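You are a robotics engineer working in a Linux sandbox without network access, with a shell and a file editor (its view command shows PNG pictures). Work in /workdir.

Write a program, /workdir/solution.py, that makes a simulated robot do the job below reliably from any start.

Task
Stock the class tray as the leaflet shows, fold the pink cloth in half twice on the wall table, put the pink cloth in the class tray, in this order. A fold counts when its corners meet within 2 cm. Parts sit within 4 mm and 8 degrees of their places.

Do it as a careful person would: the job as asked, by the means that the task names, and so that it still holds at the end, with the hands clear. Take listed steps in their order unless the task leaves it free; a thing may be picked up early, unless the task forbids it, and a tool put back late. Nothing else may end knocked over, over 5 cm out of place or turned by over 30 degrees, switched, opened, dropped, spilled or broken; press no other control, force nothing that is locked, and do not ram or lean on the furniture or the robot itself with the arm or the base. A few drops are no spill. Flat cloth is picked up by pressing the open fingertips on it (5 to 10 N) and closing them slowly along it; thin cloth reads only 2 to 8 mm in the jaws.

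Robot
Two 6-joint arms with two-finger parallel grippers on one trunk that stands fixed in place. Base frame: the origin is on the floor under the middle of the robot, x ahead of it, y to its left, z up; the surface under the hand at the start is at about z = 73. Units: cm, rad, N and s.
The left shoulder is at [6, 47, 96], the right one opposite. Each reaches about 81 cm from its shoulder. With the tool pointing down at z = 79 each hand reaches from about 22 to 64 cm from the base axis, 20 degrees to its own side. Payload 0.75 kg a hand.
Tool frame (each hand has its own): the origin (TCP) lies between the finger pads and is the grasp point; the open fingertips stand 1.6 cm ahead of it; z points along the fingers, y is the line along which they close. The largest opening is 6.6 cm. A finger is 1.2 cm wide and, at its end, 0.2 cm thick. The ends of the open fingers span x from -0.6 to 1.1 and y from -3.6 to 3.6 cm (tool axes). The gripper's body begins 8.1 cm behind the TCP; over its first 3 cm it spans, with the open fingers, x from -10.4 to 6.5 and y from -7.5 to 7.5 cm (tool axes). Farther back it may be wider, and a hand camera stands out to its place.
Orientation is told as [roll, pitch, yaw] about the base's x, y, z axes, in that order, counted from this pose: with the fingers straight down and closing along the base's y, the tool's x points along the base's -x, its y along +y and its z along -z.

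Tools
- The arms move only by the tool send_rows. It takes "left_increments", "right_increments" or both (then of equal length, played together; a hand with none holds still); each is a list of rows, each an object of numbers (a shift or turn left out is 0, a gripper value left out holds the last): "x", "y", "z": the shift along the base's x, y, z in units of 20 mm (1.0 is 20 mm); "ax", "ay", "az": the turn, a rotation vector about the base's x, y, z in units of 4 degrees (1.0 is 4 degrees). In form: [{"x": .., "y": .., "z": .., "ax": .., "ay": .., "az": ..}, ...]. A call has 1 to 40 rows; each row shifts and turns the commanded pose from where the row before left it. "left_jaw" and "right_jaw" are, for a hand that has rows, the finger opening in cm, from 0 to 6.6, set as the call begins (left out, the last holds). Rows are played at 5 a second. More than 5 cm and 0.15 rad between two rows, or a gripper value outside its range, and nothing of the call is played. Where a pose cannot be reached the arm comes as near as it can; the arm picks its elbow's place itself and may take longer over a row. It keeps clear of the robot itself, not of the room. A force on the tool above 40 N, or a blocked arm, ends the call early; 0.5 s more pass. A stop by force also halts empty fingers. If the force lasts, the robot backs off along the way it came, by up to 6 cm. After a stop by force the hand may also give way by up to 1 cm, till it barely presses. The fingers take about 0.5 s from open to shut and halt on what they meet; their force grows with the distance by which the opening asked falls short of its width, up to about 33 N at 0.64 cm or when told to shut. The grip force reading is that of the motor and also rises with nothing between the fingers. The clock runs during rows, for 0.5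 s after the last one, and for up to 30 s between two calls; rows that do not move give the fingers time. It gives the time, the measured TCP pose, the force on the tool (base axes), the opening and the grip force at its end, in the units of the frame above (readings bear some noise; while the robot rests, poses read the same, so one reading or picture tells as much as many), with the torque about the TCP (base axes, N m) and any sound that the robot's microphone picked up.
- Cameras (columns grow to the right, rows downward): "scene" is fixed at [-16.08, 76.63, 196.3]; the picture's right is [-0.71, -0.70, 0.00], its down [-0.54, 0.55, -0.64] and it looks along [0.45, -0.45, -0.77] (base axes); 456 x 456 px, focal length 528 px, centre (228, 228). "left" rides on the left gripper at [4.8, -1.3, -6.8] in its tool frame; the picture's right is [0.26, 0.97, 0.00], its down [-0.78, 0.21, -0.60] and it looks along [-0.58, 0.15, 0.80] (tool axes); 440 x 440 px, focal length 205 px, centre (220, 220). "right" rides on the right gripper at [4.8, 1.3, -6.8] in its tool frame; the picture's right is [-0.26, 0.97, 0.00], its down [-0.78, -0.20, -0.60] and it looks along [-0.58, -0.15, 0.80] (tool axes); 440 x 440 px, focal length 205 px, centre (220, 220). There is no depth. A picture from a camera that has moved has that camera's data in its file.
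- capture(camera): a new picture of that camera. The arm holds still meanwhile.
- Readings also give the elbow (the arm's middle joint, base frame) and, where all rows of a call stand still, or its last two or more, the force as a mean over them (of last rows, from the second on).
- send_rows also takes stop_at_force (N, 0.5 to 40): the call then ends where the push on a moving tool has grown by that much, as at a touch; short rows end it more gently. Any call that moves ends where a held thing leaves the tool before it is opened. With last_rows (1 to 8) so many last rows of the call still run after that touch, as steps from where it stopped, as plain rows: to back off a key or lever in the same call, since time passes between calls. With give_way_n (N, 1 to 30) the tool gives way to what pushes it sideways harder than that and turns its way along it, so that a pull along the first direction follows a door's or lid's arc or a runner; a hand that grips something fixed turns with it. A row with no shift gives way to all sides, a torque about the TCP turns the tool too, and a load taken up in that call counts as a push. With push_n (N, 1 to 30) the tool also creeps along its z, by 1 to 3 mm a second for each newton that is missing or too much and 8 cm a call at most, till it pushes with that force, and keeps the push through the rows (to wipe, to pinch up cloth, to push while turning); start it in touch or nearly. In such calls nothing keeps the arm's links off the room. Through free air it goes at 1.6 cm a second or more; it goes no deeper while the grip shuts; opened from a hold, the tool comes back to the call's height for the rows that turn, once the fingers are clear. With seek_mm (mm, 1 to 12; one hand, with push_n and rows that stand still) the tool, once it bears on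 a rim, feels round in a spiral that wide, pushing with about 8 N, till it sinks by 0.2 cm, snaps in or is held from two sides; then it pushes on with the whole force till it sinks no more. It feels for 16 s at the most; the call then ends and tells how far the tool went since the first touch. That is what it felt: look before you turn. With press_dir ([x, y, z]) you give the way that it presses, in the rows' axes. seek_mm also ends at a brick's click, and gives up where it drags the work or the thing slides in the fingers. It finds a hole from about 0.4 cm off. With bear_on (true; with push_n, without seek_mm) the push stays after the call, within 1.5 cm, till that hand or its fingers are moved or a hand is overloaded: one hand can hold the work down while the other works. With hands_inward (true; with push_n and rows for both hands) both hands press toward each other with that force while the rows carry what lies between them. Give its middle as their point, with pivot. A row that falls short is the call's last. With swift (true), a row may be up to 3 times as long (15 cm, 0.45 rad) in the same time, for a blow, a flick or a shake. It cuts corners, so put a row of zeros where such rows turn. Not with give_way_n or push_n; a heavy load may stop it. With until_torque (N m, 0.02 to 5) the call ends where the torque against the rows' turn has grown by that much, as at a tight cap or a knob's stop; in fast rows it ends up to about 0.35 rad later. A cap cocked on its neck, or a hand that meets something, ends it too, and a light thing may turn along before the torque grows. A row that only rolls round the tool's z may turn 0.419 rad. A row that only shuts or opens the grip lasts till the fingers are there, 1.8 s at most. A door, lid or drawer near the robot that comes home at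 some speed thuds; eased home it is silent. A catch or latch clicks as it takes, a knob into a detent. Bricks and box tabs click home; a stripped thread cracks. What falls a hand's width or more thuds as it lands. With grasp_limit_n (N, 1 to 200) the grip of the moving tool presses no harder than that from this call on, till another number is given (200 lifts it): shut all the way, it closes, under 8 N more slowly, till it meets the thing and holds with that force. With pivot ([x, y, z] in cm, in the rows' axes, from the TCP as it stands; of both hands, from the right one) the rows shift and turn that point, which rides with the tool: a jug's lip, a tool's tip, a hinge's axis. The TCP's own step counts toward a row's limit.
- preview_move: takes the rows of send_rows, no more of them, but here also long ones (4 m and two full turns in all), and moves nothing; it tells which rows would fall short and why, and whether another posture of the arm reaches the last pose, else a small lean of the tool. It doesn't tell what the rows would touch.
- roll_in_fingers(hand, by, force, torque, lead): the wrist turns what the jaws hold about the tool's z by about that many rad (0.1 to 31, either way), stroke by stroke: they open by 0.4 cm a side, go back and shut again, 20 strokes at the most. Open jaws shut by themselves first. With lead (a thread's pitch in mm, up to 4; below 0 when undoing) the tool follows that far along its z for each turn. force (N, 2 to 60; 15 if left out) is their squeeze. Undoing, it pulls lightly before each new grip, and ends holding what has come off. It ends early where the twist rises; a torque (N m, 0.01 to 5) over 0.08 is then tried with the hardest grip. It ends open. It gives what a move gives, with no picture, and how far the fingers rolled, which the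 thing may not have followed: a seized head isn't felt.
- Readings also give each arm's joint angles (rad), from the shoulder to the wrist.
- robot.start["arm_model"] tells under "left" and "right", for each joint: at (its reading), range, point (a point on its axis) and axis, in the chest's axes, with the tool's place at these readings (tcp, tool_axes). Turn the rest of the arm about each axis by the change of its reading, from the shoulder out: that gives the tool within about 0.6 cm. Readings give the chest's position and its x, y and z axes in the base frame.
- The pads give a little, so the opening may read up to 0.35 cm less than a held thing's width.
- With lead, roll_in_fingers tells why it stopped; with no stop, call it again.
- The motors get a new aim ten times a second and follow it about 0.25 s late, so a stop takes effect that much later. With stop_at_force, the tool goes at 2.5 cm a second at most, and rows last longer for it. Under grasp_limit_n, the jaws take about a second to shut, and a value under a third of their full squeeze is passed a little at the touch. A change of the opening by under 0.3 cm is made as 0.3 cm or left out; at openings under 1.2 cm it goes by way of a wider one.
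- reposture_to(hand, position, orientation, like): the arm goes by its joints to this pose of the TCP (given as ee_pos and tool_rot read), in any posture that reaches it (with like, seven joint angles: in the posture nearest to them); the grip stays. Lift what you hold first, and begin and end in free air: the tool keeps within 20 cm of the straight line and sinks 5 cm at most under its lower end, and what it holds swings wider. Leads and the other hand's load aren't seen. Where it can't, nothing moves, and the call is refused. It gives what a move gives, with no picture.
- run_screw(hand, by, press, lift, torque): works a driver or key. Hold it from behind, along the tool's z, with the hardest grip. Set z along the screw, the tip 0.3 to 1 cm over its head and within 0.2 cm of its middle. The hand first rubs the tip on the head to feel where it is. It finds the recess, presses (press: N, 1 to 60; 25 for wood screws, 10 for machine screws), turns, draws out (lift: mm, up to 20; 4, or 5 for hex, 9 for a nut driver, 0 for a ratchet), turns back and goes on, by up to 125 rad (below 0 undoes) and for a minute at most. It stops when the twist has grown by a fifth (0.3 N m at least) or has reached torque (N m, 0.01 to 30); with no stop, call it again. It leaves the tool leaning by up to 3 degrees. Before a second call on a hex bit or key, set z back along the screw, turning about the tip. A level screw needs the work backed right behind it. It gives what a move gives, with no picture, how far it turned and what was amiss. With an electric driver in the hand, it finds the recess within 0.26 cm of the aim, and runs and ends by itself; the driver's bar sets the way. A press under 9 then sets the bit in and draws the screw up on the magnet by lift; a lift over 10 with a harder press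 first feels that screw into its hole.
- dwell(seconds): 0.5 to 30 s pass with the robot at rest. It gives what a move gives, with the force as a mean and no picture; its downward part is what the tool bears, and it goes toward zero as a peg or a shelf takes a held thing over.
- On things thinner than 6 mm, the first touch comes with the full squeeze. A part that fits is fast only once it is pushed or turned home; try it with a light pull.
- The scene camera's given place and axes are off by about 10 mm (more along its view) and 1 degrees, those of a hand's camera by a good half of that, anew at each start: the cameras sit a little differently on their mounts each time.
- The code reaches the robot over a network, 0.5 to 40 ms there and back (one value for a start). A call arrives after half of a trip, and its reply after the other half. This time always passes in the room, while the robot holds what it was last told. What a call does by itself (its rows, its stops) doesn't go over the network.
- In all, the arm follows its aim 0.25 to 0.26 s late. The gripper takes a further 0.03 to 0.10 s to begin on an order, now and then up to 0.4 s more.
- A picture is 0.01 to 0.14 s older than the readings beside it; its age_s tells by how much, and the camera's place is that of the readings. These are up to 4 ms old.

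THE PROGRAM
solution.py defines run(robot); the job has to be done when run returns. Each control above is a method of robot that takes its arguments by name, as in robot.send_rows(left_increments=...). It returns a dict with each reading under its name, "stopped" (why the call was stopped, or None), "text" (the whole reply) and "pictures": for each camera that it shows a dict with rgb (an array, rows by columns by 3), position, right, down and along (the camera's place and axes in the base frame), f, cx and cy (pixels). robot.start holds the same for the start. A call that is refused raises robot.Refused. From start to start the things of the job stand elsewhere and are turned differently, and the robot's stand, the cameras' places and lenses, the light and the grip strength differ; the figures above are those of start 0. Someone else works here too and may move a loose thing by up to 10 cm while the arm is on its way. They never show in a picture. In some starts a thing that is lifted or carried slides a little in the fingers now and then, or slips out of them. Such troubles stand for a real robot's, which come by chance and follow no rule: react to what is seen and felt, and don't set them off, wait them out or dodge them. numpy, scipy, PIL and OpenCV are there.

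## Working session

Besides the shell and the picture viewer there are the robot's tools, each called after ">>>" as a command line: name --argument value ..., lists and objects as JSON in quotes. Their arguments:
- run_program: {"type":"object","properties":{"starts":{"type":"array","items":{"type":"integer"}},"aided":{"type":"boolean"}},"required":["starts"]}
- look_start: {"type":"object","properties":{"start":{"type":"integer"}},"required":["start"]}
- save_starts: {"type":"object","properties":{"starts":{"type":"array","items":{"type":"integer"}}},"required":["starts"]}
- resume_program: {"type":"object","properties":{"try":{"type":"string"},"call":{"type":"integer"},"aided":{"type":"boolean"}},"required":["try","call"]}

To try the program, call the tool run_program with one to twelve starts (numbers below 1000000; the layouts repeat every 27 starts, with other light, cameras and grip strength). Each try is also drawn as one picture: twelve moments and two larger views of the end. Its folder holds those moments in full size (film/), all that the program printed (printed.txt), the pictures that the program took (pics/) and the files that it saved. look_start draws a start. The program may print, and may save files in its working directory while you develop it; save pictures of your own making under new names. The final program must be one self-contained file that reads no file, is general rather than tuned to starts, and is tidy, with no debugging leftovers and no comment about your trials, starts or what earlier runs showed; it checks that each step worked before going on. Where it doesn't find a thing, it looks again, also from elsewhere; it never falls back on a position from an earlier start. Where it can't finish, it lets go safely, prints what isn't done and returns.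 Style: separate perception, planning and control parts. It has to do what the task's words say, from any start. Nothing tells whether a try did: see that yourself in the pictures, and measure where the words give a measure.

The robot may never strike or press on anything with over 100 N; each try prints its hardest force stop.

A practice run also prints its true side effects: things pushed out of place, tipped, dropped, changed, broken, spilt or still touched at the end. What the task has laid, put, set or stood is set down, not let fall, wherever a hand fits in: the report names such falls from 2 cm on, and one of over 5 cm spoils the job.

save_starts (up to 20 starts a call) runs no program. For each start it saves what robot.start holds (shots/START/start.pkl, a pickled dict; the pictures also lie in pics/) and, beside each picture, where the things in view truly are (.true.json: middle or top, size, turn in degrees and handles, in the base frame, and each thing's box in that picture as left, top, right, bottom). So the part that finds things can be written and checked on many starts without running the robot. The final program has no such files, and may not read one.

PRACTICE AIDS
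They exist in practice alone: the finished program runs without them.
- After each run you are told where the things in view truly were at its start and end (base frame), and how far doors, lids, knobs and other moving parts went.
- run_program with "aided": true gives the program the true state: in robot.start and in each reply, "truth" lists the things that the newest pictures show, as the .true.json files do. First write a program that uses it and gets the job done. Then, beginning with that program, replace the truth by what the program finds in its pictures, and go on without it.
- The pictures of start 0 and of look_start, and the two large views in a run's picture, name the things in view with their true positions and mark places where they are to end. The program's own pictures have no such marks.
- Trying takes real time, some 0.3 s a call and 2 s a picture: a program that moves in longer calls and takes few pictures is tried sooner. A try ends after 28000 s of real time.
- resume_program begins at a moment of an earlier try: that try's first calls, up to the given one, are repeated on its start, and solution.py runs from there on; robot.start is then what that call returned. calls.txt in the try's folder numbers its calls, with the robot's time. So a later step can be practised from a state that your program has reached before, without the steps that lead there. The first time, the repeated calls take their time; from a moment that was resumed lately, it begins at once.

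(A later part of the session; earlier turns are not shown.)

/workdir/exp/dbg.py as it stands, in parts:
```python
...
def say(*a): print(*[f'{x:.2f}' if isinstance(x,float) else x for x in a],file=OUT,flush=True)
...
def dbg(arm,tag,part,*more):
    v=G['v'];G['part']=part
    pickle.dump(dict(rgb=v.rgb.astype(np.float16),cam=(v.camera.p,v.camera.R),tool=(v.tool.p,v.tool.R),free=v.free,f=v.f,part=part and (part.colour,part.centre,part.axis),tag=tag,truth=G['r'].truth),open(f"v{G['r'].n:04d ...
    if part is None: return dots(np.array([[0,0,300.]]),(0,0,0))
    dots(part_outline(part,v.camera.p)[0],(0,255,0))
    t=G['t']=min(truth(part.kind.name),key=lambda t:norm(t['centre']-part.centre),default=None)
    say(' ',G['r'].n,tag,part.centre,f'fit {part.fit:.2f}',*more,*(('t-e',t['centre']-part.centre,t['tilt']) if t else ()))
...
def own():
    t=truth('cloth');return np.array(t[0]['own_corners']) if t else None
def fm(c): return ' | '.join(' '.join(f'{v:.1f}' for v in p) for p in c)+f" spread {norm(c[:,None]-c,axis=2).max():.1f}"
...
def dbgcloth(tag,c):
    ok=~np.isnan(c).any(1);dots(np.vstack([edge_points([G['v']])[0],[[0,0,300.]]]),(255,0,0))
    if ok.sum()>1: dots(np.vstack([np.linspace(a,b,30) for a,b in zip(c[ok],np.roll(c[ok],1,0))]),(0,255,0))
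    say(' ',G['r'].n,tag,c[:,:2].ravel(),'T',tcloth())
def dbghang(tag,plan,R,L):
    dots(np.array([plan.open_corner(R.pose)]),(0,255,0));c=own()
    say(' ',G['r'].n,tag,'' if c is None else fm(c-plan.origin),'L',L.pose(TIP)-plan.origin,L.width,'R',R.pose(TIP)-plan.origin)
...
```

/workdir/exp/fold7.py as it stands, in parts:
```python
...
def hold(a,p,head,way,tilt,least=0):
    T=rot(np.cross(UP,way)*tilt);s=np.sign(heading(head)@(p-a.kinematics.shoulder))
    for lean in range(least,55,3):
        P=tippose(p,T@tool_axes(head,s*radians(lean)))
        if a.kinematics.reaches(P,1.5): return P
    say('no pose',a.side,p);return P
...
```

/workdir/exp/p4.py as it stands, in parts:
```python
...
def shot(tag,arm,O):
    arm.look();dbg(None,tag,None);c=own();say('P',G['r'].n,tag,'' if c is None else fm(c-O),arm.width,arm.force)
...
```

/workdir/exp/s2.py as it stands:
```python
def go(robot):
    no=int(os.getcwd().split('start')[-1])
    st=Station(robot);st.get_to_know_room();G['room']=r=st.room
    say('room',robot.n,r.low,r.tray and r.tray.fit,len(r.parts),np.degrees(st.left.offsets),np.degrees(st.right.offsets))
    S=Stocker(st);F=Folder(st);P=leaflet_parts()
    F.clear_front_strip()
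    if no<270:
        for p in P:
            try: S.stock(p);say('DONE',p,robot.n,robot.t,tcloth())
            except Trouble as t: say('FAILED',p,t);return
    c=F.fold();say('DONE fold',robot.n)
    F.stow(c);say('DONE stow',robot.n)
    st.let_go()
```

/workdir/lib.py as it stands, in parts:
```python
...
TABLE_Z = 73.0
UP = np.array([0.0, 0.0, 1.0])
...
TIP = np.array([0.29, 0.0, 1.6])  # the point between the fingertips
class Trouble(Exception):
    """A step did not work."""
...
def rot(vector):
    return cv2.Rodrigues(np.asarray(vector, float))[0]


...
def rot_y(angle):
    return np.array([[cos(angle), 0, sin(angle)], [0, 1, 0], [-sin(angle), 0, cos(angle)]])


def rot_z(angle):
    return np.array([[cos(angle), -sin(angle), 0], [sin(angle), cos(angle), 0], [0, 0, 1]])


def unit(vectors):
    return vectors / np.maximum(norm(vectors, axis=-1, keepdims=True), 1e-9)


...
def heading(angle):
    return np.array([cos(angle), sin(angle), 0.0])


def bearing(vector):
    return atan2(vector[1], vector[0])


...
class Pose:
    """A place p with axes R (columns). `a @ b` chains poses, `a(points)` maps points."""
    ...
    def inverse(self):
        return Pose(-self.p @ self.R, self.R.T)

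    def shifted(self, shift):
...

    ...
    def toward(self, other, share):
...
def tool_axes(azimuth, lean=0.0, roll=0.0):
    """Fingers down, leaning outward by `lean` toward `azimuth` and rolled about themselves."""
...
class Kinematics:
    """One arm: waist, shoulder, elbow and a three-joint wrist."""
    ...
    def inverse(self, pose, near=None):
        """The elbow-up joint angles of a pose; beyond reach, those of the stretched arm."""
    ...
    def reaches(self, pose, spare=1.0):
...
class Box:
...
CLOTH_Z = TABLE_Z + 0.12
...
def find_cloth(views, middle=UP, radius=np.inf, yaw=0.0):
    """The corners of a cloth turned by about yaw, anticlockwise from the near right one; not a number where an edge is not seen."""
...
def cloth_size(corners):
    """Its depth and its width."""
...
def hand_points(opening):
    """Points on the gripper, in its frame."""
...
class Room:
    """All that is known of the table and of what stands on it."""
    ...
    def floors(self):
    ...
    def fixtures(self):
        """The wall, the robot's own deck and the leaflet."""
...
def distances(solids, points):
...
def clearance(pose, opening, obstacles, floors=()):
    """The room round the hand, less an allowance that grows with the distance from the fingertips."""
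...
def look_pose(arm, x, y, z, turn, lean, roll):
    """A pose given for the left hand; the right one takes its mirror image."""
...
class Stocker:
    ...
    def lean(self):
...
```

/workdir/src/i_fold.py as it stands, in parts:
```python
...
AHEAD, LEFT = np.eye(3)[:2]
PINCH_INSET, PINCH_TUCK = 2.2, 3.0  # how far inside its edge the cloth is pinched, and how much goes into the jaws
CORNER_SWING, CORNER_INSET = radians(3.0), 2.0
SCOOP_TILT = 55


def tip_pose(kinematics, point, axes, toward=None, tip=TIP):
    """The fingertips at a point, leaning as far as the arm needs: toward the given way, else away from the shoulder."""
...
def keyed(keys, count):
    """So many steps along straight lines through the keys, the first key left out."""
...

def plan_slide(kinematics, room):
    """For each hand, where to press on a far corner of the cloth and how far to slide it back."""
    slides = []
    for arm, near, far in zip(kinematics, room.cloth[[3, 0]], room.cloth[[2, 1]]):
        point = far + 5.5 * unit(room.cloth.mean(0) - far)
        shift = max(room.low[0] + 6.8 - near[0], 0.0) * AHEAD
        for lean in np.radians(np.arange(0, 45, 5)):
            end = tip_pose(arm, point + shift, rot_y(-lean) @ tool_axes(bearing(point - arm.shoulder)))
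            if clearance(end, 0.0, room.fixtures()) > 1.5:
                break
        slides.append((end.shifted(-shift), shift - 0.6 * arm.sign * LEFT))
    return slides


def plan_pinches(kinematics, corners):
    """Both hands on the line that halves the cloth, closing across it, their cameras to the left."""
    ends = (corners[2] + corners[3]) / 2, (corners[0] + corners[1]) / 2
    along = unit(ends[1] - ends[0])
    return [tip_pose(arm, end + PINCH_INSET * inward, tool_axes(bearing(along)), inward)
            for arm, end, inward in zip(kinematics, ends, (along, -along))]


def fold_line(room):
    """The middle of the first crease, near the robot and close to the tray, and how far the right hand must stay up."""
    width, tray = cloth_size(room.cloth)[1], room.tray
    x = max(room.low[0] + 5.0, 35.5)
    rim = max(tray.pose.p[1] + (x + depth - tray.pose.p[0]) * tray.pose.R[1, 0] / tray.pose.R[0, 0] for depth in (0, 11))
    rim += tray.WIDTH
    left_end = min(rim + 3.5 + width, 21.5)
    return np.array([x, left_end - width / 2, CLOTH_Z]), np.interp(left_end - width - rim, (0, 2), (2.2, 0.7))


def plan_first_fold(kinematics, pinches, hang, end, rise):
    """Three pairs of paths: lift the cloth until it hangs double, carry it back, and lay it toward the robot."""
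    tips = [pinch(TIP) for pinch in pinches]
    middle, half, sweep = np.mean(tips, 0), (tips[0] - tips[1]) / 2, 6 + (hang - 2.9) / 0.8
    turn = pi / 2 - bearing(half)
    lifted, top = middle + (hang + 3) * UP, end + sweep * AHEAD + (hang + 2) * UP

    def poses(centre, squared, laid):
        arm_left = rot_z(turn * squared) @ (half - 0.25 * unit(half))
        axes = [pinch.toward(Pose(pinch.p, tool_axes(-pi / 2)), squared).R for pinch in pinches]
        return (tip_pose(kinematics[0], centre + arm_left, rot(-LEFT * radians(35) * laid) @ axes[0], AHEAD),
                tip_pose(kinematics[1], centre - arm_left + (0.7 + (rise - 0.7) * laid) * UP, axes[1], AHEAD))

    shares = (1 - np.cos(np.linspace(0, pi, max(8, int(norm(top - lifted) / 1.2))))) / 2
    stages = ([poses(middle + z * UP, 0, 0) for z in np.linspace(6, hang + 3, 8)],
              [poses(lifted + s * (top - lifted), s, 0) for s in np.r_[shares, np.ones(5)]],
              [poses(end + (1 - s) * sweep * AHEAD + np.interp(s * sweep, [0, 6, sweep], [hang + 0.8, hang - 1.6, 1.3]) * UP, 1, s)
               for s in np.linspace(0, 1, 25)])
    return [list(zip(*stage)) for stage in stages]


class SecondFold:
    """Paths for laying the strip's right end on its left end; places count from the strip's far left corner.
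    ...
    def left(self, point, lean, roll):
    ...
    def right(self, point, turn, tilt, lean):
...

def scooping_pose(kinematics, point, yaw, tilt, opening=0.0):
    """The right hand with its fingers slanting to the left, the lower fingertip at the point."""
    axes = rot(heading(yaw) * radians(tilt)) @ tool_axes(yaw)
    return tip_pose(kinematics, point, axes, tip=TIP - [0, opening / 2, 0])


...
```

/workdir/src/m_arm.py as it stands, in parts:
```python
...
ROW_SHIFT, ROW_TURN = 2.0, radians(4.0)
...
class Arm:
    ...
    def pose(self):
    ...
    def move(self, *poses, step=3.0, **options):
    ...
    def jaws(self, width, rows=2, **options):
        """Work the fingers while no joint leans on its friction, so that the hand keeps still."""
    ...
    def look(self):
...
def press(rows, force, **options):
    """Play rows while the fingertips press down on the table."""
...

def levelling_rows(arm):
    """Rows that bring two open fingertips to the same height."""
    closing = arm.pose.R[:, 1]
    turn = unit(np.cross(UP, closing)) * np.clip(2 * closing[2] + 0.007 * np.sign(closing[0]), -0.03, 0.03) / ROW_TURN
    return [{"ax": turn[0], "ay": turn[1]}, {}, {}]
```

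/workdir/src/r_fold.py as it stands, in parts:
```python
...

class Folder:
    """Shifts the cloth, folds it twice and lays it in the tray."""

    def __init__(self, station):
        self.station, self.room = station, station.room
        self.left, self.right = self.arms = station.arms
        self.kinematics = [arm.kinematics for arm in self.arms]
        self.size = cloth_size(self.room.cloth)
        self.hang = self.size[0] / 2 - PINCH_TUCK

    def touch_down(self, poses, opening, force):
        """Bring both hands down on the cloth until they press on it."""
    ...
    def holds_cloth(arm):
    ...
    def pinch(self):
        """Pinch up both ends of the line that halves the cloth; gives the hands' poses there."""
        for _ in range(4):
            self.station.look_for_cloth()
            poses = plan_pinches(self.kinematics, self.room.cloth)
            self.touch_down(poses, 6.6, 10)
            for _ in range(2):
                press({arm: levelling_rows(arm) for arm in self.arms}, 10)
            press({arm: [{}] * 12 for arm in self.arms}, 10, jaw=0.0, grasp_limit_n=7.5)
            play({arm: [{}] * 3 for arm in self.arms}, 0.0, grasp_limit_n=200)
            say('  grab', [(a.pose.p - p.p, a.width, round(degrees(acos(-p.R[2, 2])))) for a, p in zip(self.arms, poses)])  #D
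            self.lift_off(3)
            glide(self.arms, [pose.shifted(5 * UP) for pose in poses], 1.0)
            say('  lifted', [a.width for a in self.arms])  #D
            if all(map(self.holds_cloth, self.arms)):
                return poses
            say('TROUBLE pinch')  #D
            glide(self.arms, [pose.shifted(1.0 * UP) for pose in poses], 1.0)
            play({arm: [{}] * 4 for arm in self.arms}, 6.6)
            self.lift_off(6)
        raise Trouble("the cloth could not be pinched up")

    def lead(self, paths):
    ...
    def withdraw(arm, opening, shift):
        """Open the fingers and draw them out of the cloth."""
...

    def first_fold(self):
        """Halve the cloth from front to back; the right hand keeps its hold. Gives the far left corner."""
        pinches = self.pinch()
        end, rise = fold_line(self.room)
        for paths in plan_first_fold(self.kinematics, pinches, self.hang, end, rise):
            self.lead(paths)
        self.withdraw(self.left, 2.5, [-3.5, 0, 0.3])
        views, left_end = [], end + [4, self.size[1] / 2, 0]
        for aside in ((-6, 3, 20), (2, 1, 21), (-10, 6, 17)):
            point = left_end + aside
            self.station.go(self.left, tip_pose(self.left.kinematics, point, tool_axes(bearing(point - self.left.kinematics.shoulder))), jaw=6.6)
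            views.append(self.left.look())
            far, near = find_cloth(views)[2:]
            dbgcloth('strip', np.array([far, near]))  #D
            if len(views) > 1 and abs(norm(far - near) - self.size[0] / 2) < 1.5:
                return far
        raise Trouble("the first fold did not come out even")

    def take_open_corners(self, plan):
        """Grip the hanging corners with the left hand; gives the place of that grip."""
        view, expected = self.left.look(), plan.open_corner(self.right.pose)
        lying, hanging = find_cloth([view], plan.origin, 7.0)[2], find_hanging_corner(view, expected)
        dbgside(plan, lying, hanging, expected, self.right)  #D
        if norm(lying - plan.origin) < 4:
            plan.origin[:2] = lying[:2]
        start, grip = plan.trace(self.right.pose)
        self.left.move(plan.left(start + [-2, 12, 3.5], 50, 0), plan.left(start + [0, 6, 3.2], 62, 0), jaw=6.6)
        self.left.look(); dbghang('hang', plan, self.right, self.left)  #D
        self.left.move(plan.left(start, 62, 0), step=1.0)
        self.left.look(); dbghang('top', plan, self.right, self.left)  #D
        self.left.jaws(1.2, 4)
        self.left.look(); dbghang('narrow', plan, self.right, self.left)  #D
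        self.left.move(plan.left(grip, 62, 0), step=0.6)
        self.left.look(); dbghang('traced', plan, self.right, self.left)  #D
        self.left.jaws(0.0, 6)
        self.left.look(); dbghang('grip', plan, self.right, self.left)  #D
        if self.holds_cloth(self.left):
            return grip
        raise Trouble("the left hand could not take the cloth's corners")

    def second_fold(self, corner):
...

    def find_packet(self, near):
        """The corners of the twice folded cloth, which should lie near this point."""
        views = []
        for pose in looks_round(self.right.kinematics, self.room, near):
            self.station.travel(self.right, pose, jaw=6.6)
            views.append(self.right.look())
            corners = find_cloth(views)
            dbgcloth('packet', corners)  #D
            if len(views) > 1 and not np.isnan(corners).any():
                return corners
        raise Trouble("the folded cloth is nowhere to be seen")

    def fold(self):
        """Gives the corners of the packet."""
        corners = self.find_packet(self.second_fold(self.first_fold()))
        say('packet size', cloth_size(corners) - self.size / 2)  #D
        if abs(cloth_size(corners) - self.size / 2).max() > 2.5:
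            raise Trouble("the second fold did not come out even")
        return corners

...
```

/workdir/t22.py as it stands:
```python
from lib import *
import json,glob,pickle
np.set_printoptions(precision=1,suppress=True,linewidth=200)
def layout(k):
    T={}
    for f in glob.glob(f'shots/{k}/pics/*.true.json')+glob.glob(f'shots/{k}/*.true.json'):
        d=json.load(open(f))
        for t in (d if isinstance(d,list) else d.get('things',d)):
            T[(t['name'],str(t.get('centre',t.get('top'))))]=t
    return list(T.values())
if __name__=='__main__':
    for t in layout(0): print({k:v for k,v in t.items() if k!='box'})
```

```bash
cd /workdir; cp -r src src_bak_063; cat sub.py; python - <<'E'
from sub import *
s=open('src/i_fold.py').read()
a=s.index('def plan_pinches');b=s.index('def scooping_pose')
new='''def plan_pinches(kinematics, corners):
    """Both hands on the line that halves the cloth, closing across it, their cameras to the right."""
    ends = (corners[2] + corners[3]) / 2, (corners[0] + corners[1]) / 2
    along = unit(ends[1] - ends[0])
    return [tip_pose(arm, end + PINCH_INSET * inward, tool_axes(bearing(-along)), inward)
            for arm, end, inward in zip(kinematics, ends, (along, -along))]


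def crease_pose(kinematics, point, tilt):
    """The right hand on the crease, its fingers slanting to the left."""
    return tip_pose(kinematics, point, rot(AHEAD * radians(tilt)) @ tool_axes(0))


def corner_pose(kinematics, point, tilt, roll=0.0, opening=0.0):
    """The left hand with its fingers slanting to the right, the lower fingertip at the point."""
    axes = tool_axes(radians(-88), radians(tilt), radians(90 + roll))
    return tip_pose(kinematics, point, axes, tip=TIP + [0, opening / 2, 0])


def plan_first_fold(kinematics, pinches, hang, table_front):
    """Three pairs of paths: lift the cloth until it hangs double, turn it by a quarter, and lay it down to the right.

    The strip then runs away from the robot, and its near end sticks out over the table's edge.
    """
    tips = [pinch(TIP) for pinch in pinches]
    middle, span, sweep = np.mean(tips, 0), norm(tips[0] - tips[1]) / 2 - 0.25, 6 + (hang - 2.9) / 0.8
    end = np.array([table_front - OVERHANG + PINCH_INSET + span, CREASE_Y, CLOTH_Z])
    lifted, top = middle + (hang + 3) * UP, end + sweep * LEFT + (hang + 2) * UP

    def poses(centre, turned, laid):
        half = span * heading((1 - turned) * bearing(tips[0] - tips[1]))
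        axes = [pinch.toward(Pose(pinch.p, last), turned).R for pinch, last in zip(pinches, (tool_axes(0, radians(33)), tool_axes(0)))]
        return (tip_pose(kinematics[0], centre + half, axes[0]),
                tip_pose(kinematics[1], centre - half, rot(AHEAD * radians(CREASE_TILT) * laid) @ axes[1]))

    stages = ([poses(middle + z * UP, 0, 0) for z in np.linspace(6, hang + 3, 8)],
              [poses(lifted + s * (top - lifted), s, 0) for s in np.r_[eased(28), np.ones(5)]],
              [poses(end + (1 - s) * sweep * LEFT + np.interp(s * sweep, [0, 6, sweep], [hang + 0.8, hang - 1.6, 1.3]) * UP, 1, s)
               for s in np.linspace(0, 1, 25)])
    return [list(zip(*stage)) for stage in stages]


class SecondFold:
    """Paths for two hands that hold the strip's near corners; the places are those of the left fingertips.

    They lift the strip until it hangs, lay its free half down while moving ahead, and come back over it.
    """

    def __init__(self, kinematics, tips, length):
        self.kinematics, self.start, self.length = kinematics, tips[0], length
        self.span = tips[0][1] - tips[1][1]
        self.stagger = tips[1][0] - tips[0][0]

    def paths(self, keys, count, yaw=0.0):
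        """Keys are the place, then the left hand's tilt and roll."""
        apart = rot_z(yaw) @ [self.stagger, -self.span, 0]
        return list(zip(*[(corner_pose(self.kinematics[0], key[:3], *key[3:]), crease_pose(self.kinematics[1], key[:3] + apart, CREASE_TILT))
                          for key in keyed(keys, count)]))

    def hang_and_lay(self, end):
        """Two pairs of paths that leave the free open corner at about this place."""
        length = self.length
        top = end + [-4, 0, length + 1.5]
        lift = [(*self.start, EDGE_TILT, 0), (*(self.start + [3, 0, 11]), 45, 45), (*(self.start + [8, 0, 23]), 45, 60)]
        lay = [(-4, length + 1.5), (-3.5, length), (2, length - 2.5), (8, length - 7), (14, length - 12), (19, length - 17),
               (15, 14.5), (9.5, 12.5), (5.5, 9)]
        return (self.paths(lift + [(*top, 45, 60)] * 2, 40),
                self.paths([(*(end + [x, 0, z]), 45, 60) for x, z in lay], 40))

    def close(self, here, goal, yaw):
        return self.paths([(*here, 45, 60), (*(goal + [0.8, 0, 3.5]), 47, 30), (*goal, EDGE_TILT, 0)], 12, yaw)


'''
s=s[:a]+new+s[b:]
s=s.replace('''PINCH_INSET, PINCH_TUCK = 2.2, 3.0  # how far inside its edge the cloth is pinched, and how much goes into the jaws
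CORNER_SWING, CORNER_INSET = radians(3.0), 2.0
SCOOP_TILT = 55
''','''PINCH_INSET, PINCH_OPENING = 2.2, 4.4  # how far inside its edge the cloth is pinched, and how much goes into the jaws
OVERHANG, CREASE_Y = 2.5, 4.0
CREASE_TILT, EDGE_TILT, SCOOP_TILT = 40, 50, 55
''')
s=s.replace('''def plan_slide''','''def eased(count):
    return (1 - np.cos(np.linspace(0, pi, count))) / 2


def plan_slide''')
open('src/i_fold.py','w').write(s)

s=open('src/m_arm.py').read()
a=s.index('def levelling_rows')
s=s[:a]+'''def level_fingertips(arms, force):
    """Tilt the pressing hands in small steps until both fingertips of each bear alike."""
    ways = dict.fromkeys(arms, 0)
    for _ in range(8):
        rows = {}
        for arm in arms:
            closing = arm.pose.R[:, 1]
            tilt = degrees(closing[2]) + 0.1
            way = -np.sign(tilt) * (abs(tilt) > 0.13)
            step = way * radians(0.75 * abs(tilt) + (0.08 if way == ways[arm] else 0.25))
            turn = unit(np.cross(closing, UP)) * step / ROW_TURN
            rows[arm], ways[arm] = [{"ax": turn[0], "ay": turn[1]}, {}], way or ways[arm]
        say('  tilt', [round(degrees(a.pose.R[2, 1]), 2) for a in arms])  #D
        if not any(own[0]["ax"] or own[0]["ay"] for own in rows.values()):
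            return
        press(rows, force)


'''
open('src/m_arm.py','w').write(s)

s=open('src/r_fold.py').read()
s=s.replace("self.size[0] / 2 - PINCH_TUCK","(self.size[0] - PINCH_OPENING) / 2 + 0.3")
s=s.replace('''            self.touch_down(poses, 6.6, 10)
            for _ in range(2):
                press({arm: levelling_rows(arm) for arm in self.arms}, 10)
            press({arm: [{}] * 12''','''            self.touch_down(poses, PINCH_OPENING, 10)
            level_fingertips(self.arms, 10)
            press({arm: [{}] * 10''')
a=s.index('    def first_fold');b=s.index('    def find_packet')
s=s[:a]+'''    def first_fold(self):
        """Halve the cloth; the right hand keeps its hold. Gives the strip's corners."""
        front = self.room.low[0]
        for paths in plan_first_fold(self.kinematics, self.pinch(), self.hang, front):
            self.lead(paths)
        self.withdraw(self.left, 2.5, -3 * self.left.pose.R[:, 2])
        views = []
        for place in STRIP_LOOKS:
            self.station.go(self.left, look_pose(self.left, front + place[0], *place[1:]), jaw=6.6)
            views.append(self.left.look())
            corners = find_cloth(views)
            dbgcloth('strip', corners)  #D
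        return corners

    def take_open_corner(self, corners):
        """Reach under the open corner where it sticks out over the table's edge, and grip both layers."""
        arm = self.left
        grip = np.array([self.room.low[0] - 1.3, corners[3, 1] - 2.6, TABLE_Z])
        ways = [corner_pose(arm.kinematics, grip + shift, EDGE_TILT, 0, 5) for shift in
                ([0, 9, 6], [-0.6, 7, 1], [-0.4, 6, -2.3], [0, 0, -2.3], [0, 0, 0.3])]
        self.station.go(arm, ways[0], jaw=5)
        arm.move(*ways[:3], step=1.2)
        shot('low', arm, grip)  #D
        arm.move(ways[3], step=0.8)
        shot('under', arm, grip, ways[3])  #D
        arm.move(ways[4], step=0.5)
        shot('raised', arm, grip, ways[4])  #D
        for opening, rise in ((3.2, 0.7), (1.6, 1.1), (0.0, 1.3)):
            arm.move(corner_pose(arm.kinematics, grip + rise * UP, EDGE_TILT, 0, opening), step=1.0, jaw=opening)
        arm.jaws(0.0, 3)
        shot('shut', arm, grip)  #D
        if not self.holds_cloth(arm):
            raise Trouble("the left hand could not take the cloth's corners")

    def second_fold(self, strip):
        """Gives the middle of the packet."""
        self.take_open_corner(strip)
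        tips = [arm.pose(TIP) for arm in self.arms]
        grip = tips[0] - [strip[2, 0] - self.size[1], strip[3, 1], 0]
        plan = SecondFold(self.kinematics, tips, self.size[1] - grip[0])
        corner = np.array([self.room.low[0] + 5, 9, TABLE_Z])
        say('  grip', grip, plan.span, plan.stagger, plan.length)  #D
        for paths in plan.hang_and_lay(corner + [0, grip[1], 0]):
            self.lead(paths)
            shot('led', self.left, corner)  #D
        seen = find_cloth([self.left.look()], corner, 9.0)
        dbgcloth('free end', seen)  #D
        if norm(seen[3] - corner) < 5:
            corner = seen[3]
        self.lead(plan.close(self.left.pose(TIP), corner + [grip[0], grip[1], 1.7], 0.0))
        shot('closed', self.left, corner)  #D
        self.withdraw(self.right, 2.5, [0, -3.5, 1.0])
        self.station.go(self.right, self.right.pose.shifted(-12 * LEFT))
        shot('right off', self.left, corner)  #D
        self.withdraw(self.left, 1.5, [0, 4.0, 0.8])
        shot('done', self.left, corner)  #D
        return corner + [self.size[1] / 4, -self.size[0] / 4, 0]

'''+s[b:]
s=s.replace("cloth_size(corners) - self.size / 2","cloth_size(corners) - self.size[::-1] / 2")
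s=s.replace('''class Folder:''','''STRIP_LOOKS = [(17, 22, 92, 0, 5, 0), (6, 22, 90, 0, 0, 0)]


class Folder:''')
open('src/r_fold.py','w').write(s)
s=open('exp/dbg.py').read()
s=s[:s.index('def dbghang')]+'''def shot(tag,arm,O,goal=None):
    arm.look();dbg(None,tag,None);c=own();say('P',G['r'].n,tag,'' if c is None else fm(c-O),arm.width,'tip',arm.pose(TIP)-O,*(('miss',arm.pose.p-goal.p) if goal else ()))
'''
open('exp/dbg.py','w').write(s)
E
python build.py exp/dbg.py exp/s2.py
cat > t35.py <<'E'
from t22 import *
K=[Kinematics('left'),Kinematics('right')]
def rep(tag,paths,room):
    for k,path in zip(K,paths):
        q=np.array([k.inverse(p) for p in path]);lean=[degrees(acos(-p.R[2,2])) for p in path]
        cl=min(clearance(p,0.0,room.fixtures()) for p in path);tb=min(distances(room.floors(),p(hand_points(0)[64:])).min() for p in path)
        print(f'   {tag:6s} q5 {q[:,5].min():.1f}..{q[:,5].max():.1f} q4 {q[:,4].min():.2f}..{q[:,4].max():.2f} q3 {abs(q[:,3]).max():.1f} step {abs(np.diff(q,axis=0)).max():.2f} lean {lean[0]:.0f}..{lean[-1]:.0f} ({max(lean):.0f}) reach {all(k.reaches(p,.3) for p in path)} clear {cl:.1f} table {tb:.1f}')
    d=min(norm(a(hand_points(0))[:,None]-b(hand_points(0)),axis=2).min() for a,b in zip(*paths));print('      gap',round(d,1))
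for xf,cy in((32.25,3),(32.25,11.4),(32.25,-5.7),(27.25,-3.6),(27.25,11)):
    room=Room(np.array([xf,-45,73]),np.array([xf+47.5,55,73]),None,Box(Pose([xf+34.75,5,73],rot_y(radians(15))),(-0.4,-22,0),(12,22,32)))
    x0=xf+6.8;c=np.array([[x0,cy-16.8,CLOTH_Z],[x0+27.7,cy-16.8,CLOTH_Z],[x0+27.7,cy+16.8,CLOTH_Z],[x0,cy+16.8,CLOTH_Z]])
    print(xf,cy);P=plan_pinches(K,c);st=plan_first_fold(K,P,11.95,xf)
    for t,p in zip(('lift','turn','lay'),st): rep(t,p,room)
    if cy in(3,11):
        g=np.array([xf-1.3,CREASE_Y+12-2.6,73]);w=[corner_pose(K[0],g+s,EDGE_TILT,0,5) for s in ([0,9,6],[-0.6,7,1],[-0.4,6,-2.3],[0,0,-2.3],[0,0,0.3])]
        print(w[3].R[:,0],w[3](TIP+[0,2.5,0]),w[3](TIP-[0,2.5,0]));rep('scoop',[w,[st[2][1][-1]]*5],room)
        S=SecondFold(K,[g+1.3*UP,st[2][1][-1](TIP)],32.5);e=np.array([xf+5,6.4,73])
        for t,p in zip(('hang','lay'),S.hang_and_lay(e)): rep(t,p,room)
        rep('close',S.close(p[0][-1](TIP),e+[1.5,0,1.7],0),room)
E
python t35.py
```

```text
def sub(p,a,b,n=1):
    s=open(p).read();assert s.count(a)>=1,(p,a[:60]);open(p,'w').write(s.replace(a,b) if n==0 else s.replace(a,b,n))
def cut(p,a,b,new):
    s=open(p).read();i=s.index(a);j=s.index(b,i+1) if b else len(s);open(p,'w').write(s[:i]+new+s[j:])
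32.25 3
   lift   q5 2.1..2.1 q4 1.24..1.46 q3 0.0 step 0.04 lean 0..0 (0) reach True clear 7.5 table 8.1
   lift   q5 -0.9..-0.9 q4 1.38..1.47 q3 0.0 step 0.04 lean 1..5 (5) reach True clear 7.5 table 8.1
      gap 11.9
   turn   q5 0.8..2.1 q4 0.72..1.46 q3 0.4 step 0.08 lean 0..33 (33) reach True clear 6.3 table 9.0
   turn   q5 -0.9..1.2 q4 0.69..1.55 q3 0.0 step 0.13 lean 5..43 (43) reach True clear 7.5 table 9.0
      gap 7.8
   lay    q5 0.8..1.3 q4 0.65..0.93 q3 0.7 step 0.14 lean 33..43 (43) reach True clear 5.7 table 2.0
   lay    q5 -0.1..1.2 q4 0.40..1.11 q3 1.2 step 0.19 lean 43..40 (43) reach True clear 7.5 table 2.2
      gap 3.6
[-1. -0. -0.] [30.9 13.4 70.7] [31.1 10.2 74.5]
   scoop  q5 -1.4..-1.1 q4 0.71..0.81 q3 2.0 step 0.24 lean 50..50 (50) reach True clear 6.1 table 0.0
   scoop  q5 -0.1..-0.1 q4 0.40..0.40 q3 1.2 step 0.00 lean 40..40 (40) reach True clear 7.5 table 2.2
      gap 7.4
   hang   q5 -1.1..1.6 q4 0.63..0.95 q3 1.9 step 0.16 lean 50..45 (50) reach True clear 6.7 table 2.8
   hang   q5 -0.1..0.7 q4 0.41..1.06 q3 1.2 step 0.06 lean 40..40 (40) reach True clear 7.5 table 3.2
      gap 8.6
   lay    q5 0.8..1.6 q4 0.66..1.05 q3 1.2 step 0.07 lean 45..45 (45) reach True clear 6.9 table 8.4
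   lay    q5 0.1..0.7 q4 0.71..1.17 q3 0.9 step 0.09 lean 40..40 (43) reach True clear 4.1 table 9.0
      gap 8.6
   close  q5 -0.8..0.6 q4 0.61..0.65 q3 1.7 step 0.14 lean 45..50 (50) reach True clear 7.5 table 2.1
   close  q5 -0.3..0.0 q4 0.55..0.69 q3 1.2 step 0.03 lean 40..40 (40) reach True clear 7.5 table 2.5
      gap 8.6
32.25 11.4
   lift   q5 2.0..2.0 q4 1.10..1.32 q3 0.0 step 0.03 lean 0..0 (0) reach True clear 7.5 table 8.1
   lift   q5 -1.1..-1.0 q4 1.10..1.24 q3 0.4 step 0.03 lean 26..27 (27) reach True clear 7.5 table 7.4
      gap 17.2
   turn   q5 0.8..2.0 q4 0.72..1.32 q3 0.4 step 0.07 lean 0..33 (33) reach True clear 6.3 table 9.0
   turn   q5 -1.0..1.2 q4 0.69..1.29 q3 0.4 step 0.14 lean 27..43 (43) reach True clear 7.5 table 9.0
      gap 7.8
   lay    q5 0.8..1.3 q4 0.65..0.93 q3 0.7 step 0.14 lean 33..43 (43) reach True clear 5.7 table 2.0
   lay    q5 -0.1..1.2 q4 0.40..1.11 q3 1.2 step 0.19 lean 43..40 (43) reach True clear 7.5 table 2.2
      gap 3.6
32.25 -5.7
   lift   q5 2.2..2.2 q4 1.32..1.40 q3 0.1 step 0.04 lean 7..10 (10) reach True clear 7.5 table 7.9
   lift   q5 -1.0..-1.0 q4 1.20..1.42 q3 0.0 step 0.04 lean 0..0 (0) reach True clear 7.5 table 8.1
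      gap 12.8
   turn   q5 0.8..2.2 q4 0.72..1.44 q3 0.4 step 0.09 lean 10..33 (33) reach True clear 6.1 table 9.0
   turn   q5 -1.0..1.2 q4 0.69..1.52 q3 0.0 step 0.14 lean 0..43 (43) reach True clear 7.5 table 9.0
      gap 7.8
   lay    q5 0.8..1.3 q4 0.65..0.93 q3 0.7 step 0.14 lean 33..43 (43) reach True clear 5.7 table 2.0
   lay    q5 -0.1..1.2 q4 0.40..1.11 q3 1.2 step 0.19 lean 43..40 (43) reach True clear 7.5 table 2.2
      gap 3.6
27.25 -3.6
   lift   q5 2.3..2.3 q4 1.24..1.46 q3 0.0 step 0.04 lean 0..0 (0) reach True clear 7.5 table 8.1
   lift   q5 -1.0..-1.0 q4 1.10..1.32 q3 0.0 step 0.03 lean 0..0 (0) reach True clear 7.5 table 8.1
      gap 11.8
   turn   q5 0.9..2.3 q4 0.65..1.46 q3 0.5 step 0.08 lean 0..33 (33) reach True clear 6.3 table 9.0
   turn   q5 -1.0..1.3 q4 0.80..1.51 q3 0.0 step 0.14 lean 0..38 (38) reach True clear 7.5 table 9.0
      gap 6.4
   lay    q5 1.0..1.2 q4 0.63..0.87 q3 0.6 step 0.06 lean 33..33 (33) reach True clear 5.6 table 2.5
   lay    q5 -0.3..1.3 q4 0.32..1.17 q3 1.5 step 0.24 lean 37..40 (40) reach True clear 3.0 table 2.2
      gap 3.6
27.25 11
   lift   q5 2.0..2.0 q4 0.99..1.22 q3 0.0 step 0.03 lean 0..0 (0) reach True clear 7.5 table 8.1
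   lift   q5 -0.8..-0.8 q4 1.31..1.40 q3 0.1 step 0.04 lean 7..10 (10) reach True clear 7.5 table 8.0
      gap 13.1
   turn   q5 0.9..2.0 q4 0.65..1.22 q3 0.5 step 0.07 lean 0..33 (33) reach True clear 6.3 table 9.0
   turn   q5 -0.8..1.3 q4 0.79..1.49 q3 0.1 step 0.12 lean 10..38 (38) reach True clear 7.5 table 9.0
      gap 6.6
   lay    q5 1.0..1.2 q4 0.63..0.87 q3 0.6 step 0.06 lean 33..33 (33) reach True clear 5.6 table 2.5
   lay    q5 -0.3..1.3 q4 0.32..1.17 q3 1.5 step 0.24 lean 37..40 (40) reach True clear 3.0 table 2.2
      gap 3.6
[-1. -0. -0.] [25.9 13.4 70.7] [26.1 10.2 74.5]
   scoop  q5 -1.6..-1.2 q4 0.73..0.87 q3 2.3 step 0.27 lean 50..50 (50) reach True clear 1.1 table 0.0
   scoop  q5 -0.3..-0.3 q4 0.33..0.33 q3 1.5 step 0.00 lean 40..40 (40) reach True clear 3.0 table 2.2
      gap 7.4
   hang   q5 -1.3..1.7 q4 0.57..0.87 q3 2.2 step 0.18 lean 50..45 (50) reach True clear 1.7 table 2.8
   hang   q5 -0.2..0.7 q4 0.33..0.98 q3 1.4 step 0.08 lean 40..40 (40) reach True clear 3.3 table 3.2
      gap 8.6
   lay    q5 0.7..1.7 q4 0.59..0.91 q3 1.3 step 0.05 lean 45..45 (45) reach True clear 6.9 table 8.4
   lay    q5 -0.0..0.7 q4 0.61..1.03 q3 1.0 step 0.06 lean 40..40 (40) reach True clear 3.6 table 9.0
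      gap 8.6
   close  q5 -1.0..0.5 q4 0.56..0.63 q3 1.9 step 0.15 lean 45..50 (50) reach True clear 7.5 table 2.1
   close  q5 -0.4..-0.1 q4 0.47..0.59 q3 1.4 step 0.04 lean 40..40 (40) reach True clear 7.5 table 2.5
      gap 8.6
```

>>> run_program --starts '[272,277,281,293]' --aided true

```text
start 272: the program ran to its end; ended at 209 s after 143 calls; force stops 2, the hardest at 45 N; side effects: none; picture: runs/064_start272/film.png
truly, at the start (base frame, cm): class tray middle [57.0, -24.6, 76.4], turned -87.0 degrees; ribbon spool middle [52.1, 56.9, 73.9], turned 166.0 degrees; ribbon spool middle [74.0, 44.2, 73.9], turned -91.0 degrees; ribbon spool middle [38.1, 32.3, 73.9], turned -172.0 degrees; ribbon spool middle [50.8, 49.8, 74.5], turned 129.0 degrees; ribbon spool middle [72.7, 52.5, 73.9], turned -101.0 degrees; stamen tube middle [74.0, 36.9, 76.4], turned 88.0 degrees; stamen tube middle [34.1, 54.3, 76.4], turned -94.0 degrees; stamen tube middle [52.4, 30.9, 76.4], turned -92.0 degrees; stamen tube middle [66.8, 39.8, 77.0], turned 174.0 degrees; tint pot middle [63.2, 31.4, 75.1], turned 22.0 degrees; tint pot middle [40.2, 46.0, 75.7], turned -87.0 degrees; pink cloth middle [48.8, 8.4, 73.1], its own corners [[35.8, 25.7, 73.1], [33.9, -7.5, 73.1], [61.6, -8.4, 73.1], [63.6, 23.6, 73.1]], 100% lying open; wall table top [56.0, 10.0, 73.0], turned -90.0 degrees; class tray top [51.2, -24.9, 73.5], turned -87.0 degrees; parts board middle [52.2, 44.5, 74.1], turned -90.0 degrees
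truly, at the end (base frame, cm): class tray middle [57.0, -24.6, 76.4], turned -87.0 degrees; ribbon spool middle [52.1, 56.9, 73.9], turned 166.0 degrees; ribbon spool middle [74.0, 44.2, 73.9], turned -91.0 degrees; ribbon spool middle [38.1, 32.3, 73.9], turned -172.0 degrees; ribbon spool middle [50.8, 49.8, 74.5], turned 129.0 degrees; ribbon spool middle [72.7, 52.5, 73.9], turned -101.0 degrees; stamen tube middle [74.0, 36.9, 76.4], turned 88.0 degrees; stamen tube middle [34.1, 54.3, 76.4], turned -94.0 degrees; stamen tube middle [52.4, 30.9, 76.4], turned -92.0 degrees; stamen tube middle [66.8, 39.8, 77.0], turned 174.0 degrees; tint pot middle [63.2, 31.4, 75.1], turned 22.0 degrees; tint pot middle [40.2, 46.0, 75.7], turned -87.0 degrees; pink cloth middle [45.5, -3.1, 73.9], its own corners [[38.7, 0.9, 73.1], [36.0, 8.3, 73.1], [40.9, -5.3, 73.2], [38.2, -8.7, 73.1]], 35% lying open; wall table top [56.0, 10.0, 73.0], turned -90.0 degrees; class tray top [51.2, -24.9, 73.5], turned -87.0 degrees; parts board middle [52.2, 44.5, 74.1], turned -90.0 degrees

start 277: the program ran to its end; ended at 214 s after 147 calls; force stops 2, the hardest at 41 N; side effects: class cloth is still touched; picture: runs/064_start277/film.png
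truly, at the start (base frame, cm): class tray middle [54.5, -26.6, 76.4], turned -91.0 degrees; ribbon spool middle [42.5, 40.8, 74.5], turned -165.0 degrees; ribbon spool middle [68.8, 44.6, 73.9], turned -164.0 degrees; ribbon spool middle [32.8, 49.5, 74.5], turned 48.0 degrees; ribbon spool middle [31.1, 57.0, 73.9], turned -33.0 degrees; ribbon spool middle [52.8, 47.0, 74.5], turned -5.0 degrees; stamen tube middle [53.0, 30.0, 76.4], turned -48.0 degrees; stamen tube middle [38.2, 56.5, 76.4], turned -63.0 degrees; stamen tube middle [51.9, 41.3, 77.0], turned -133.0 degrees; stamen tube middle [69.1, 54.2, 76.4], turned -60.0 degrees; tint pot middle [43.8, 56.1, 75.1], turned -10.0 degrees; tint pot middle [46.5, 31.4, 74.3], turned 5.0 degrees; pink cloth middle [42.4, 10.4, 73.1], its own corners [[28.1, 26.6, 73.1], [28.8, -6.6, 73.1], [56.5, -5.4, 73.1], [56.0, 26.7, 73.1]], 98% lying open; wall table top [51.0, 10.0, 73.0], turned -90.0 degrees; class tray top [48.8, -26.5, 73.5], turned -91.0 degrees; parts board middle [47.2, 44.5, 74.1], turned -90.0 degrees
truly, at the end (base frame, cm): class tray middle [54.5, -26.6, 76.4], turned -91.0 degrees; ribbon spool middle [42.5, 40.8, 74.5], turned -165.0 degrees; ribbon spool middle [68.8, 44.6, 73.9], turned -164.0 degrees; ribbon spool middle [32.8, 49.5, 74.5], turned 48.0 degrees; ribbon spool middle [31.1, 57.0, 73.9], turned -33.0 degrees; ribbon spool middle [52.8, 47.0, 74.5], turned -5.0 degrees; stamen tube middle [53.0, 30.0, 76.4], turned -48.0 degrees; stamen tube middle [38.2, 56.5, 76.4], turned -63.0 degrees; stamen tube middle [51.9, 41.3, 77.0], turned -133.0 degrees; stamen tube middle [69.1, 54.2, 76.4], turned -60.0 degrees; tint pot middle [43.8, 56.1, 75.1], turned -10.0 degrees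; tint pot middle [46.5, 31.4, 74.3], turned 5.0 degrees; pink cloth middle [42.6, 8.7, 73.4], its own corners [[59.7, 10.0, 73.1], [26.1, 13.2, 73.2], [26.7, 18.4, 73.1], [59.7, 13.4, 73.2]], 53% lying open; wall table top [51.0, 10.0, 73.0], turned -90.0 degrees; class tray top [48.8, -26.5, 73.5], turned -91.0 degrees; parts board middle [47.2, 44.5, 74.1], turned -90.0 degrees

start 281: the program ran to its end; ended at 212 s after 148 calls; force stops 2, the hardest at 40 N; side effects: none; picture: runs/064_start281/film.png
truly, at the start (base frame, cm): class tray middle [49.5, -26.5, 76.4], turned -91.0 degrees; ribbon spool middle [32.8, 58.9, 73.9], turned -67.0 degrees; ribbon spool middle [41.3, 57.9, 73.9], turned 71.0 degrees; ribbon spool middle [29.8, 48.5, 74.2], turned 97.0 degrees; ribbon spool middle [67.4, 44.4, 73.9], turned 115.0 degrees; ribbon spool middle [36.9, 45.5, 74.5], turned -173.0 degrees; stamen tube middle [56.1, 43.2, 77.0], turned -44.0 degrees; stamen tube middle [46.2, 46.2, 77.0], turned 144.0 degrees; stamen tube middle [61.6, 50.9, 77.0], turned -179.0 degrees; stamen tube middle [47.2, 30.2, 76.4], turned 177.0 degrees; tint pot middle [32.6, 31.5, 74.3], turned -171.0 degrees; tint pot middle [56.9, 56.0, 75.1], turned -115.0 degrees; pink cloth middle [44.3, 8.7, 73.1], its own corners [[29.0, 24.0, 73.1], [31.8, -9.1, 73.1], [59.3, -6.2, 73.1], [56.8, 25.8, 73.1]], 99% lying open; wall table top [51.0, 10.0, 73.0], turned -90.0 degrees; class tray top [43.7, -26.4, 73.5], turned -91.0 degrees; parts board middle [47.2, 44.5, 74.1], turned -90.0 degrees
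truly, at the end (base frame, cm): class tray middle [49.5, -26.5, 76.4], turned -91.0 degrees; ribbon spool middle [32.8, 58.9, 73.9], turned -67.0 degrees; ribbon spool middle [41.3, 57.9, 73.9], turned 71.0 degrees; ribbon spool middle [29.8, 48.5, 74.2], turned 97.0 degrees; ribbon spool middle [67.4, 44.4, 73.9], turned 115.0 degrees; ribbon spool middle [36.9, 45.5, 74.5], turned -173.0 degrees; stamen tube middle [56.1, 43.2, 77.0], turned -44.0 degrees; stamen tube middle [46.2, 46.2, 77.0], turned 144.0 degrees; stamen tube middle [61.6, 50.9, 77.0], turned -179.0 degrees; stamen tube middle [47.2, 30.2, 76.4], turned 177.0 degrees; tint pot middle [32.6, 31.5, 74.3], turned -171.0 degrees; tint pot middle [56.9, 56.0, 75.1], turned -115.0 degrees; pink cloth middle [40.7, -0.8, 73.3], its own corners [[34.2, 2.2, 73.1], [31.6, 8.4, 73.2], [31.5, 8.0, 73.1], [34.1, 1.6, 73.2]], 33% lying open; wall table top [51.0, 10.0, 73.0], turned -90.0 degrees; class tray top [43.7, -26.4, 73.5], turned -91.0 degrees; parts board middle [47.2, 44.5, 74.1], turned -90.0 degrees

start 293: the program ran to its end; ended at 294 s after 185 calls; force stops 2, the hardest at 40 N; side effects: none; picture: runs/064_start293/film.png
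truly, at the start (base frame, cm): class tray middle [55.7, -20.7, 76.4], turned -91.0 degrees; ribbon spool middle [69.5, 57.5, 74.3], turned 158.0 degrees; ribbon spool middle [49.0, 54.2, 74.5], turned 179.0 degrees; ribbon spool middle [42.8, 47.9, 74.5], turned 98.0 degrees; ribbon spool middle [74.3, 46.3, 73.9], turned -63.0 degrees; ribbon spool middle [35.3, 39.9, 74.2], turned -149.0 degrees; stamen tube middle [62.2, 34.5, 76.4], turned 38.0 degrees; stamen tube middle [55.9, 35.6, 76.4], turned -157.0 degrees; stamen tube middle [50.5, 36.3, 76.4], turned -178.0 degrees; stamen tube middle [57.7, 48.9, 77.0], turned 56.0 degrees; tint pot middle [38.9, 63.0, 75.1], turned -73.0 degrees; tint pot middle [43.8, 35.3, 75.1], turned -28.0 degrees; pink cloth middle [51.1, 11.5, 73.1], its own corners [[37.4, 28.2, 73.1], [36.9, -5.0, 73.1], [64.6, -4.8, 73.1], [65.2, 27.3, 73.1]], 100% lying open; wall table top [56.1, 15.0, 73.0], turned -90.0 degrees; class tray top [49.9, -20.6, 73.5], turned -91.0 degrees; parts board middle [52.9, 49.6, 74.1], turned -91.0 degrees
truly, at the end (base frame, cm): class tray middle [56.8, -20.6, 76.4], turned -91.0 degrees; ribbon spool middle [69.5, 57.5, 74.3], turned 158.0 degrees; ribbon spool middle [49.0, 54.2, 74.5], turned 179.0 degrees; ribbon spool middle [42.8, 47.9, 74.5], turned 98.0 degrees; ribbon spool middle [74.3, 46.3, 73.9], turned -63.0 degrees; ribbon spool middle [35.3, 39.9, 74.2], turned -149.0 degrees; stamen tube middle [62.2, 34.5, 76.4], turned 38.0 degrees; stamen tube middle [55.9, 35.6, 76.4], turned -157.0 degrees; stamen tube middle [50.5, 36.3, 76.4], turned -178.0 degrees; stamen tube middle [57.7, 48.9, 77.0], turned 56.0 degrees; tint pot middle [38.9, 63.0, 75.1], turned -73.0 degrees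; tint pot middle [43.8, 35.3, 75.1], turned -28.0 degrees; pink cloth middle [46.4, -1.0, 73.9], its own corners [[38.2, -0.2, 73.1], [37.2, 8.8, 73.3], [43.4, -5.7, 73.3], [38.6, -1.9, 73.1]], 32% lying open; wall table top [56.1, 15.0, 73.0], turned -90.0 degrees; class tray top [51.1, -20.5, 73.5], turned -91.0 degrees; parts board middle [52.9, 49.6, 74.1], turned -91.0 degrees
```

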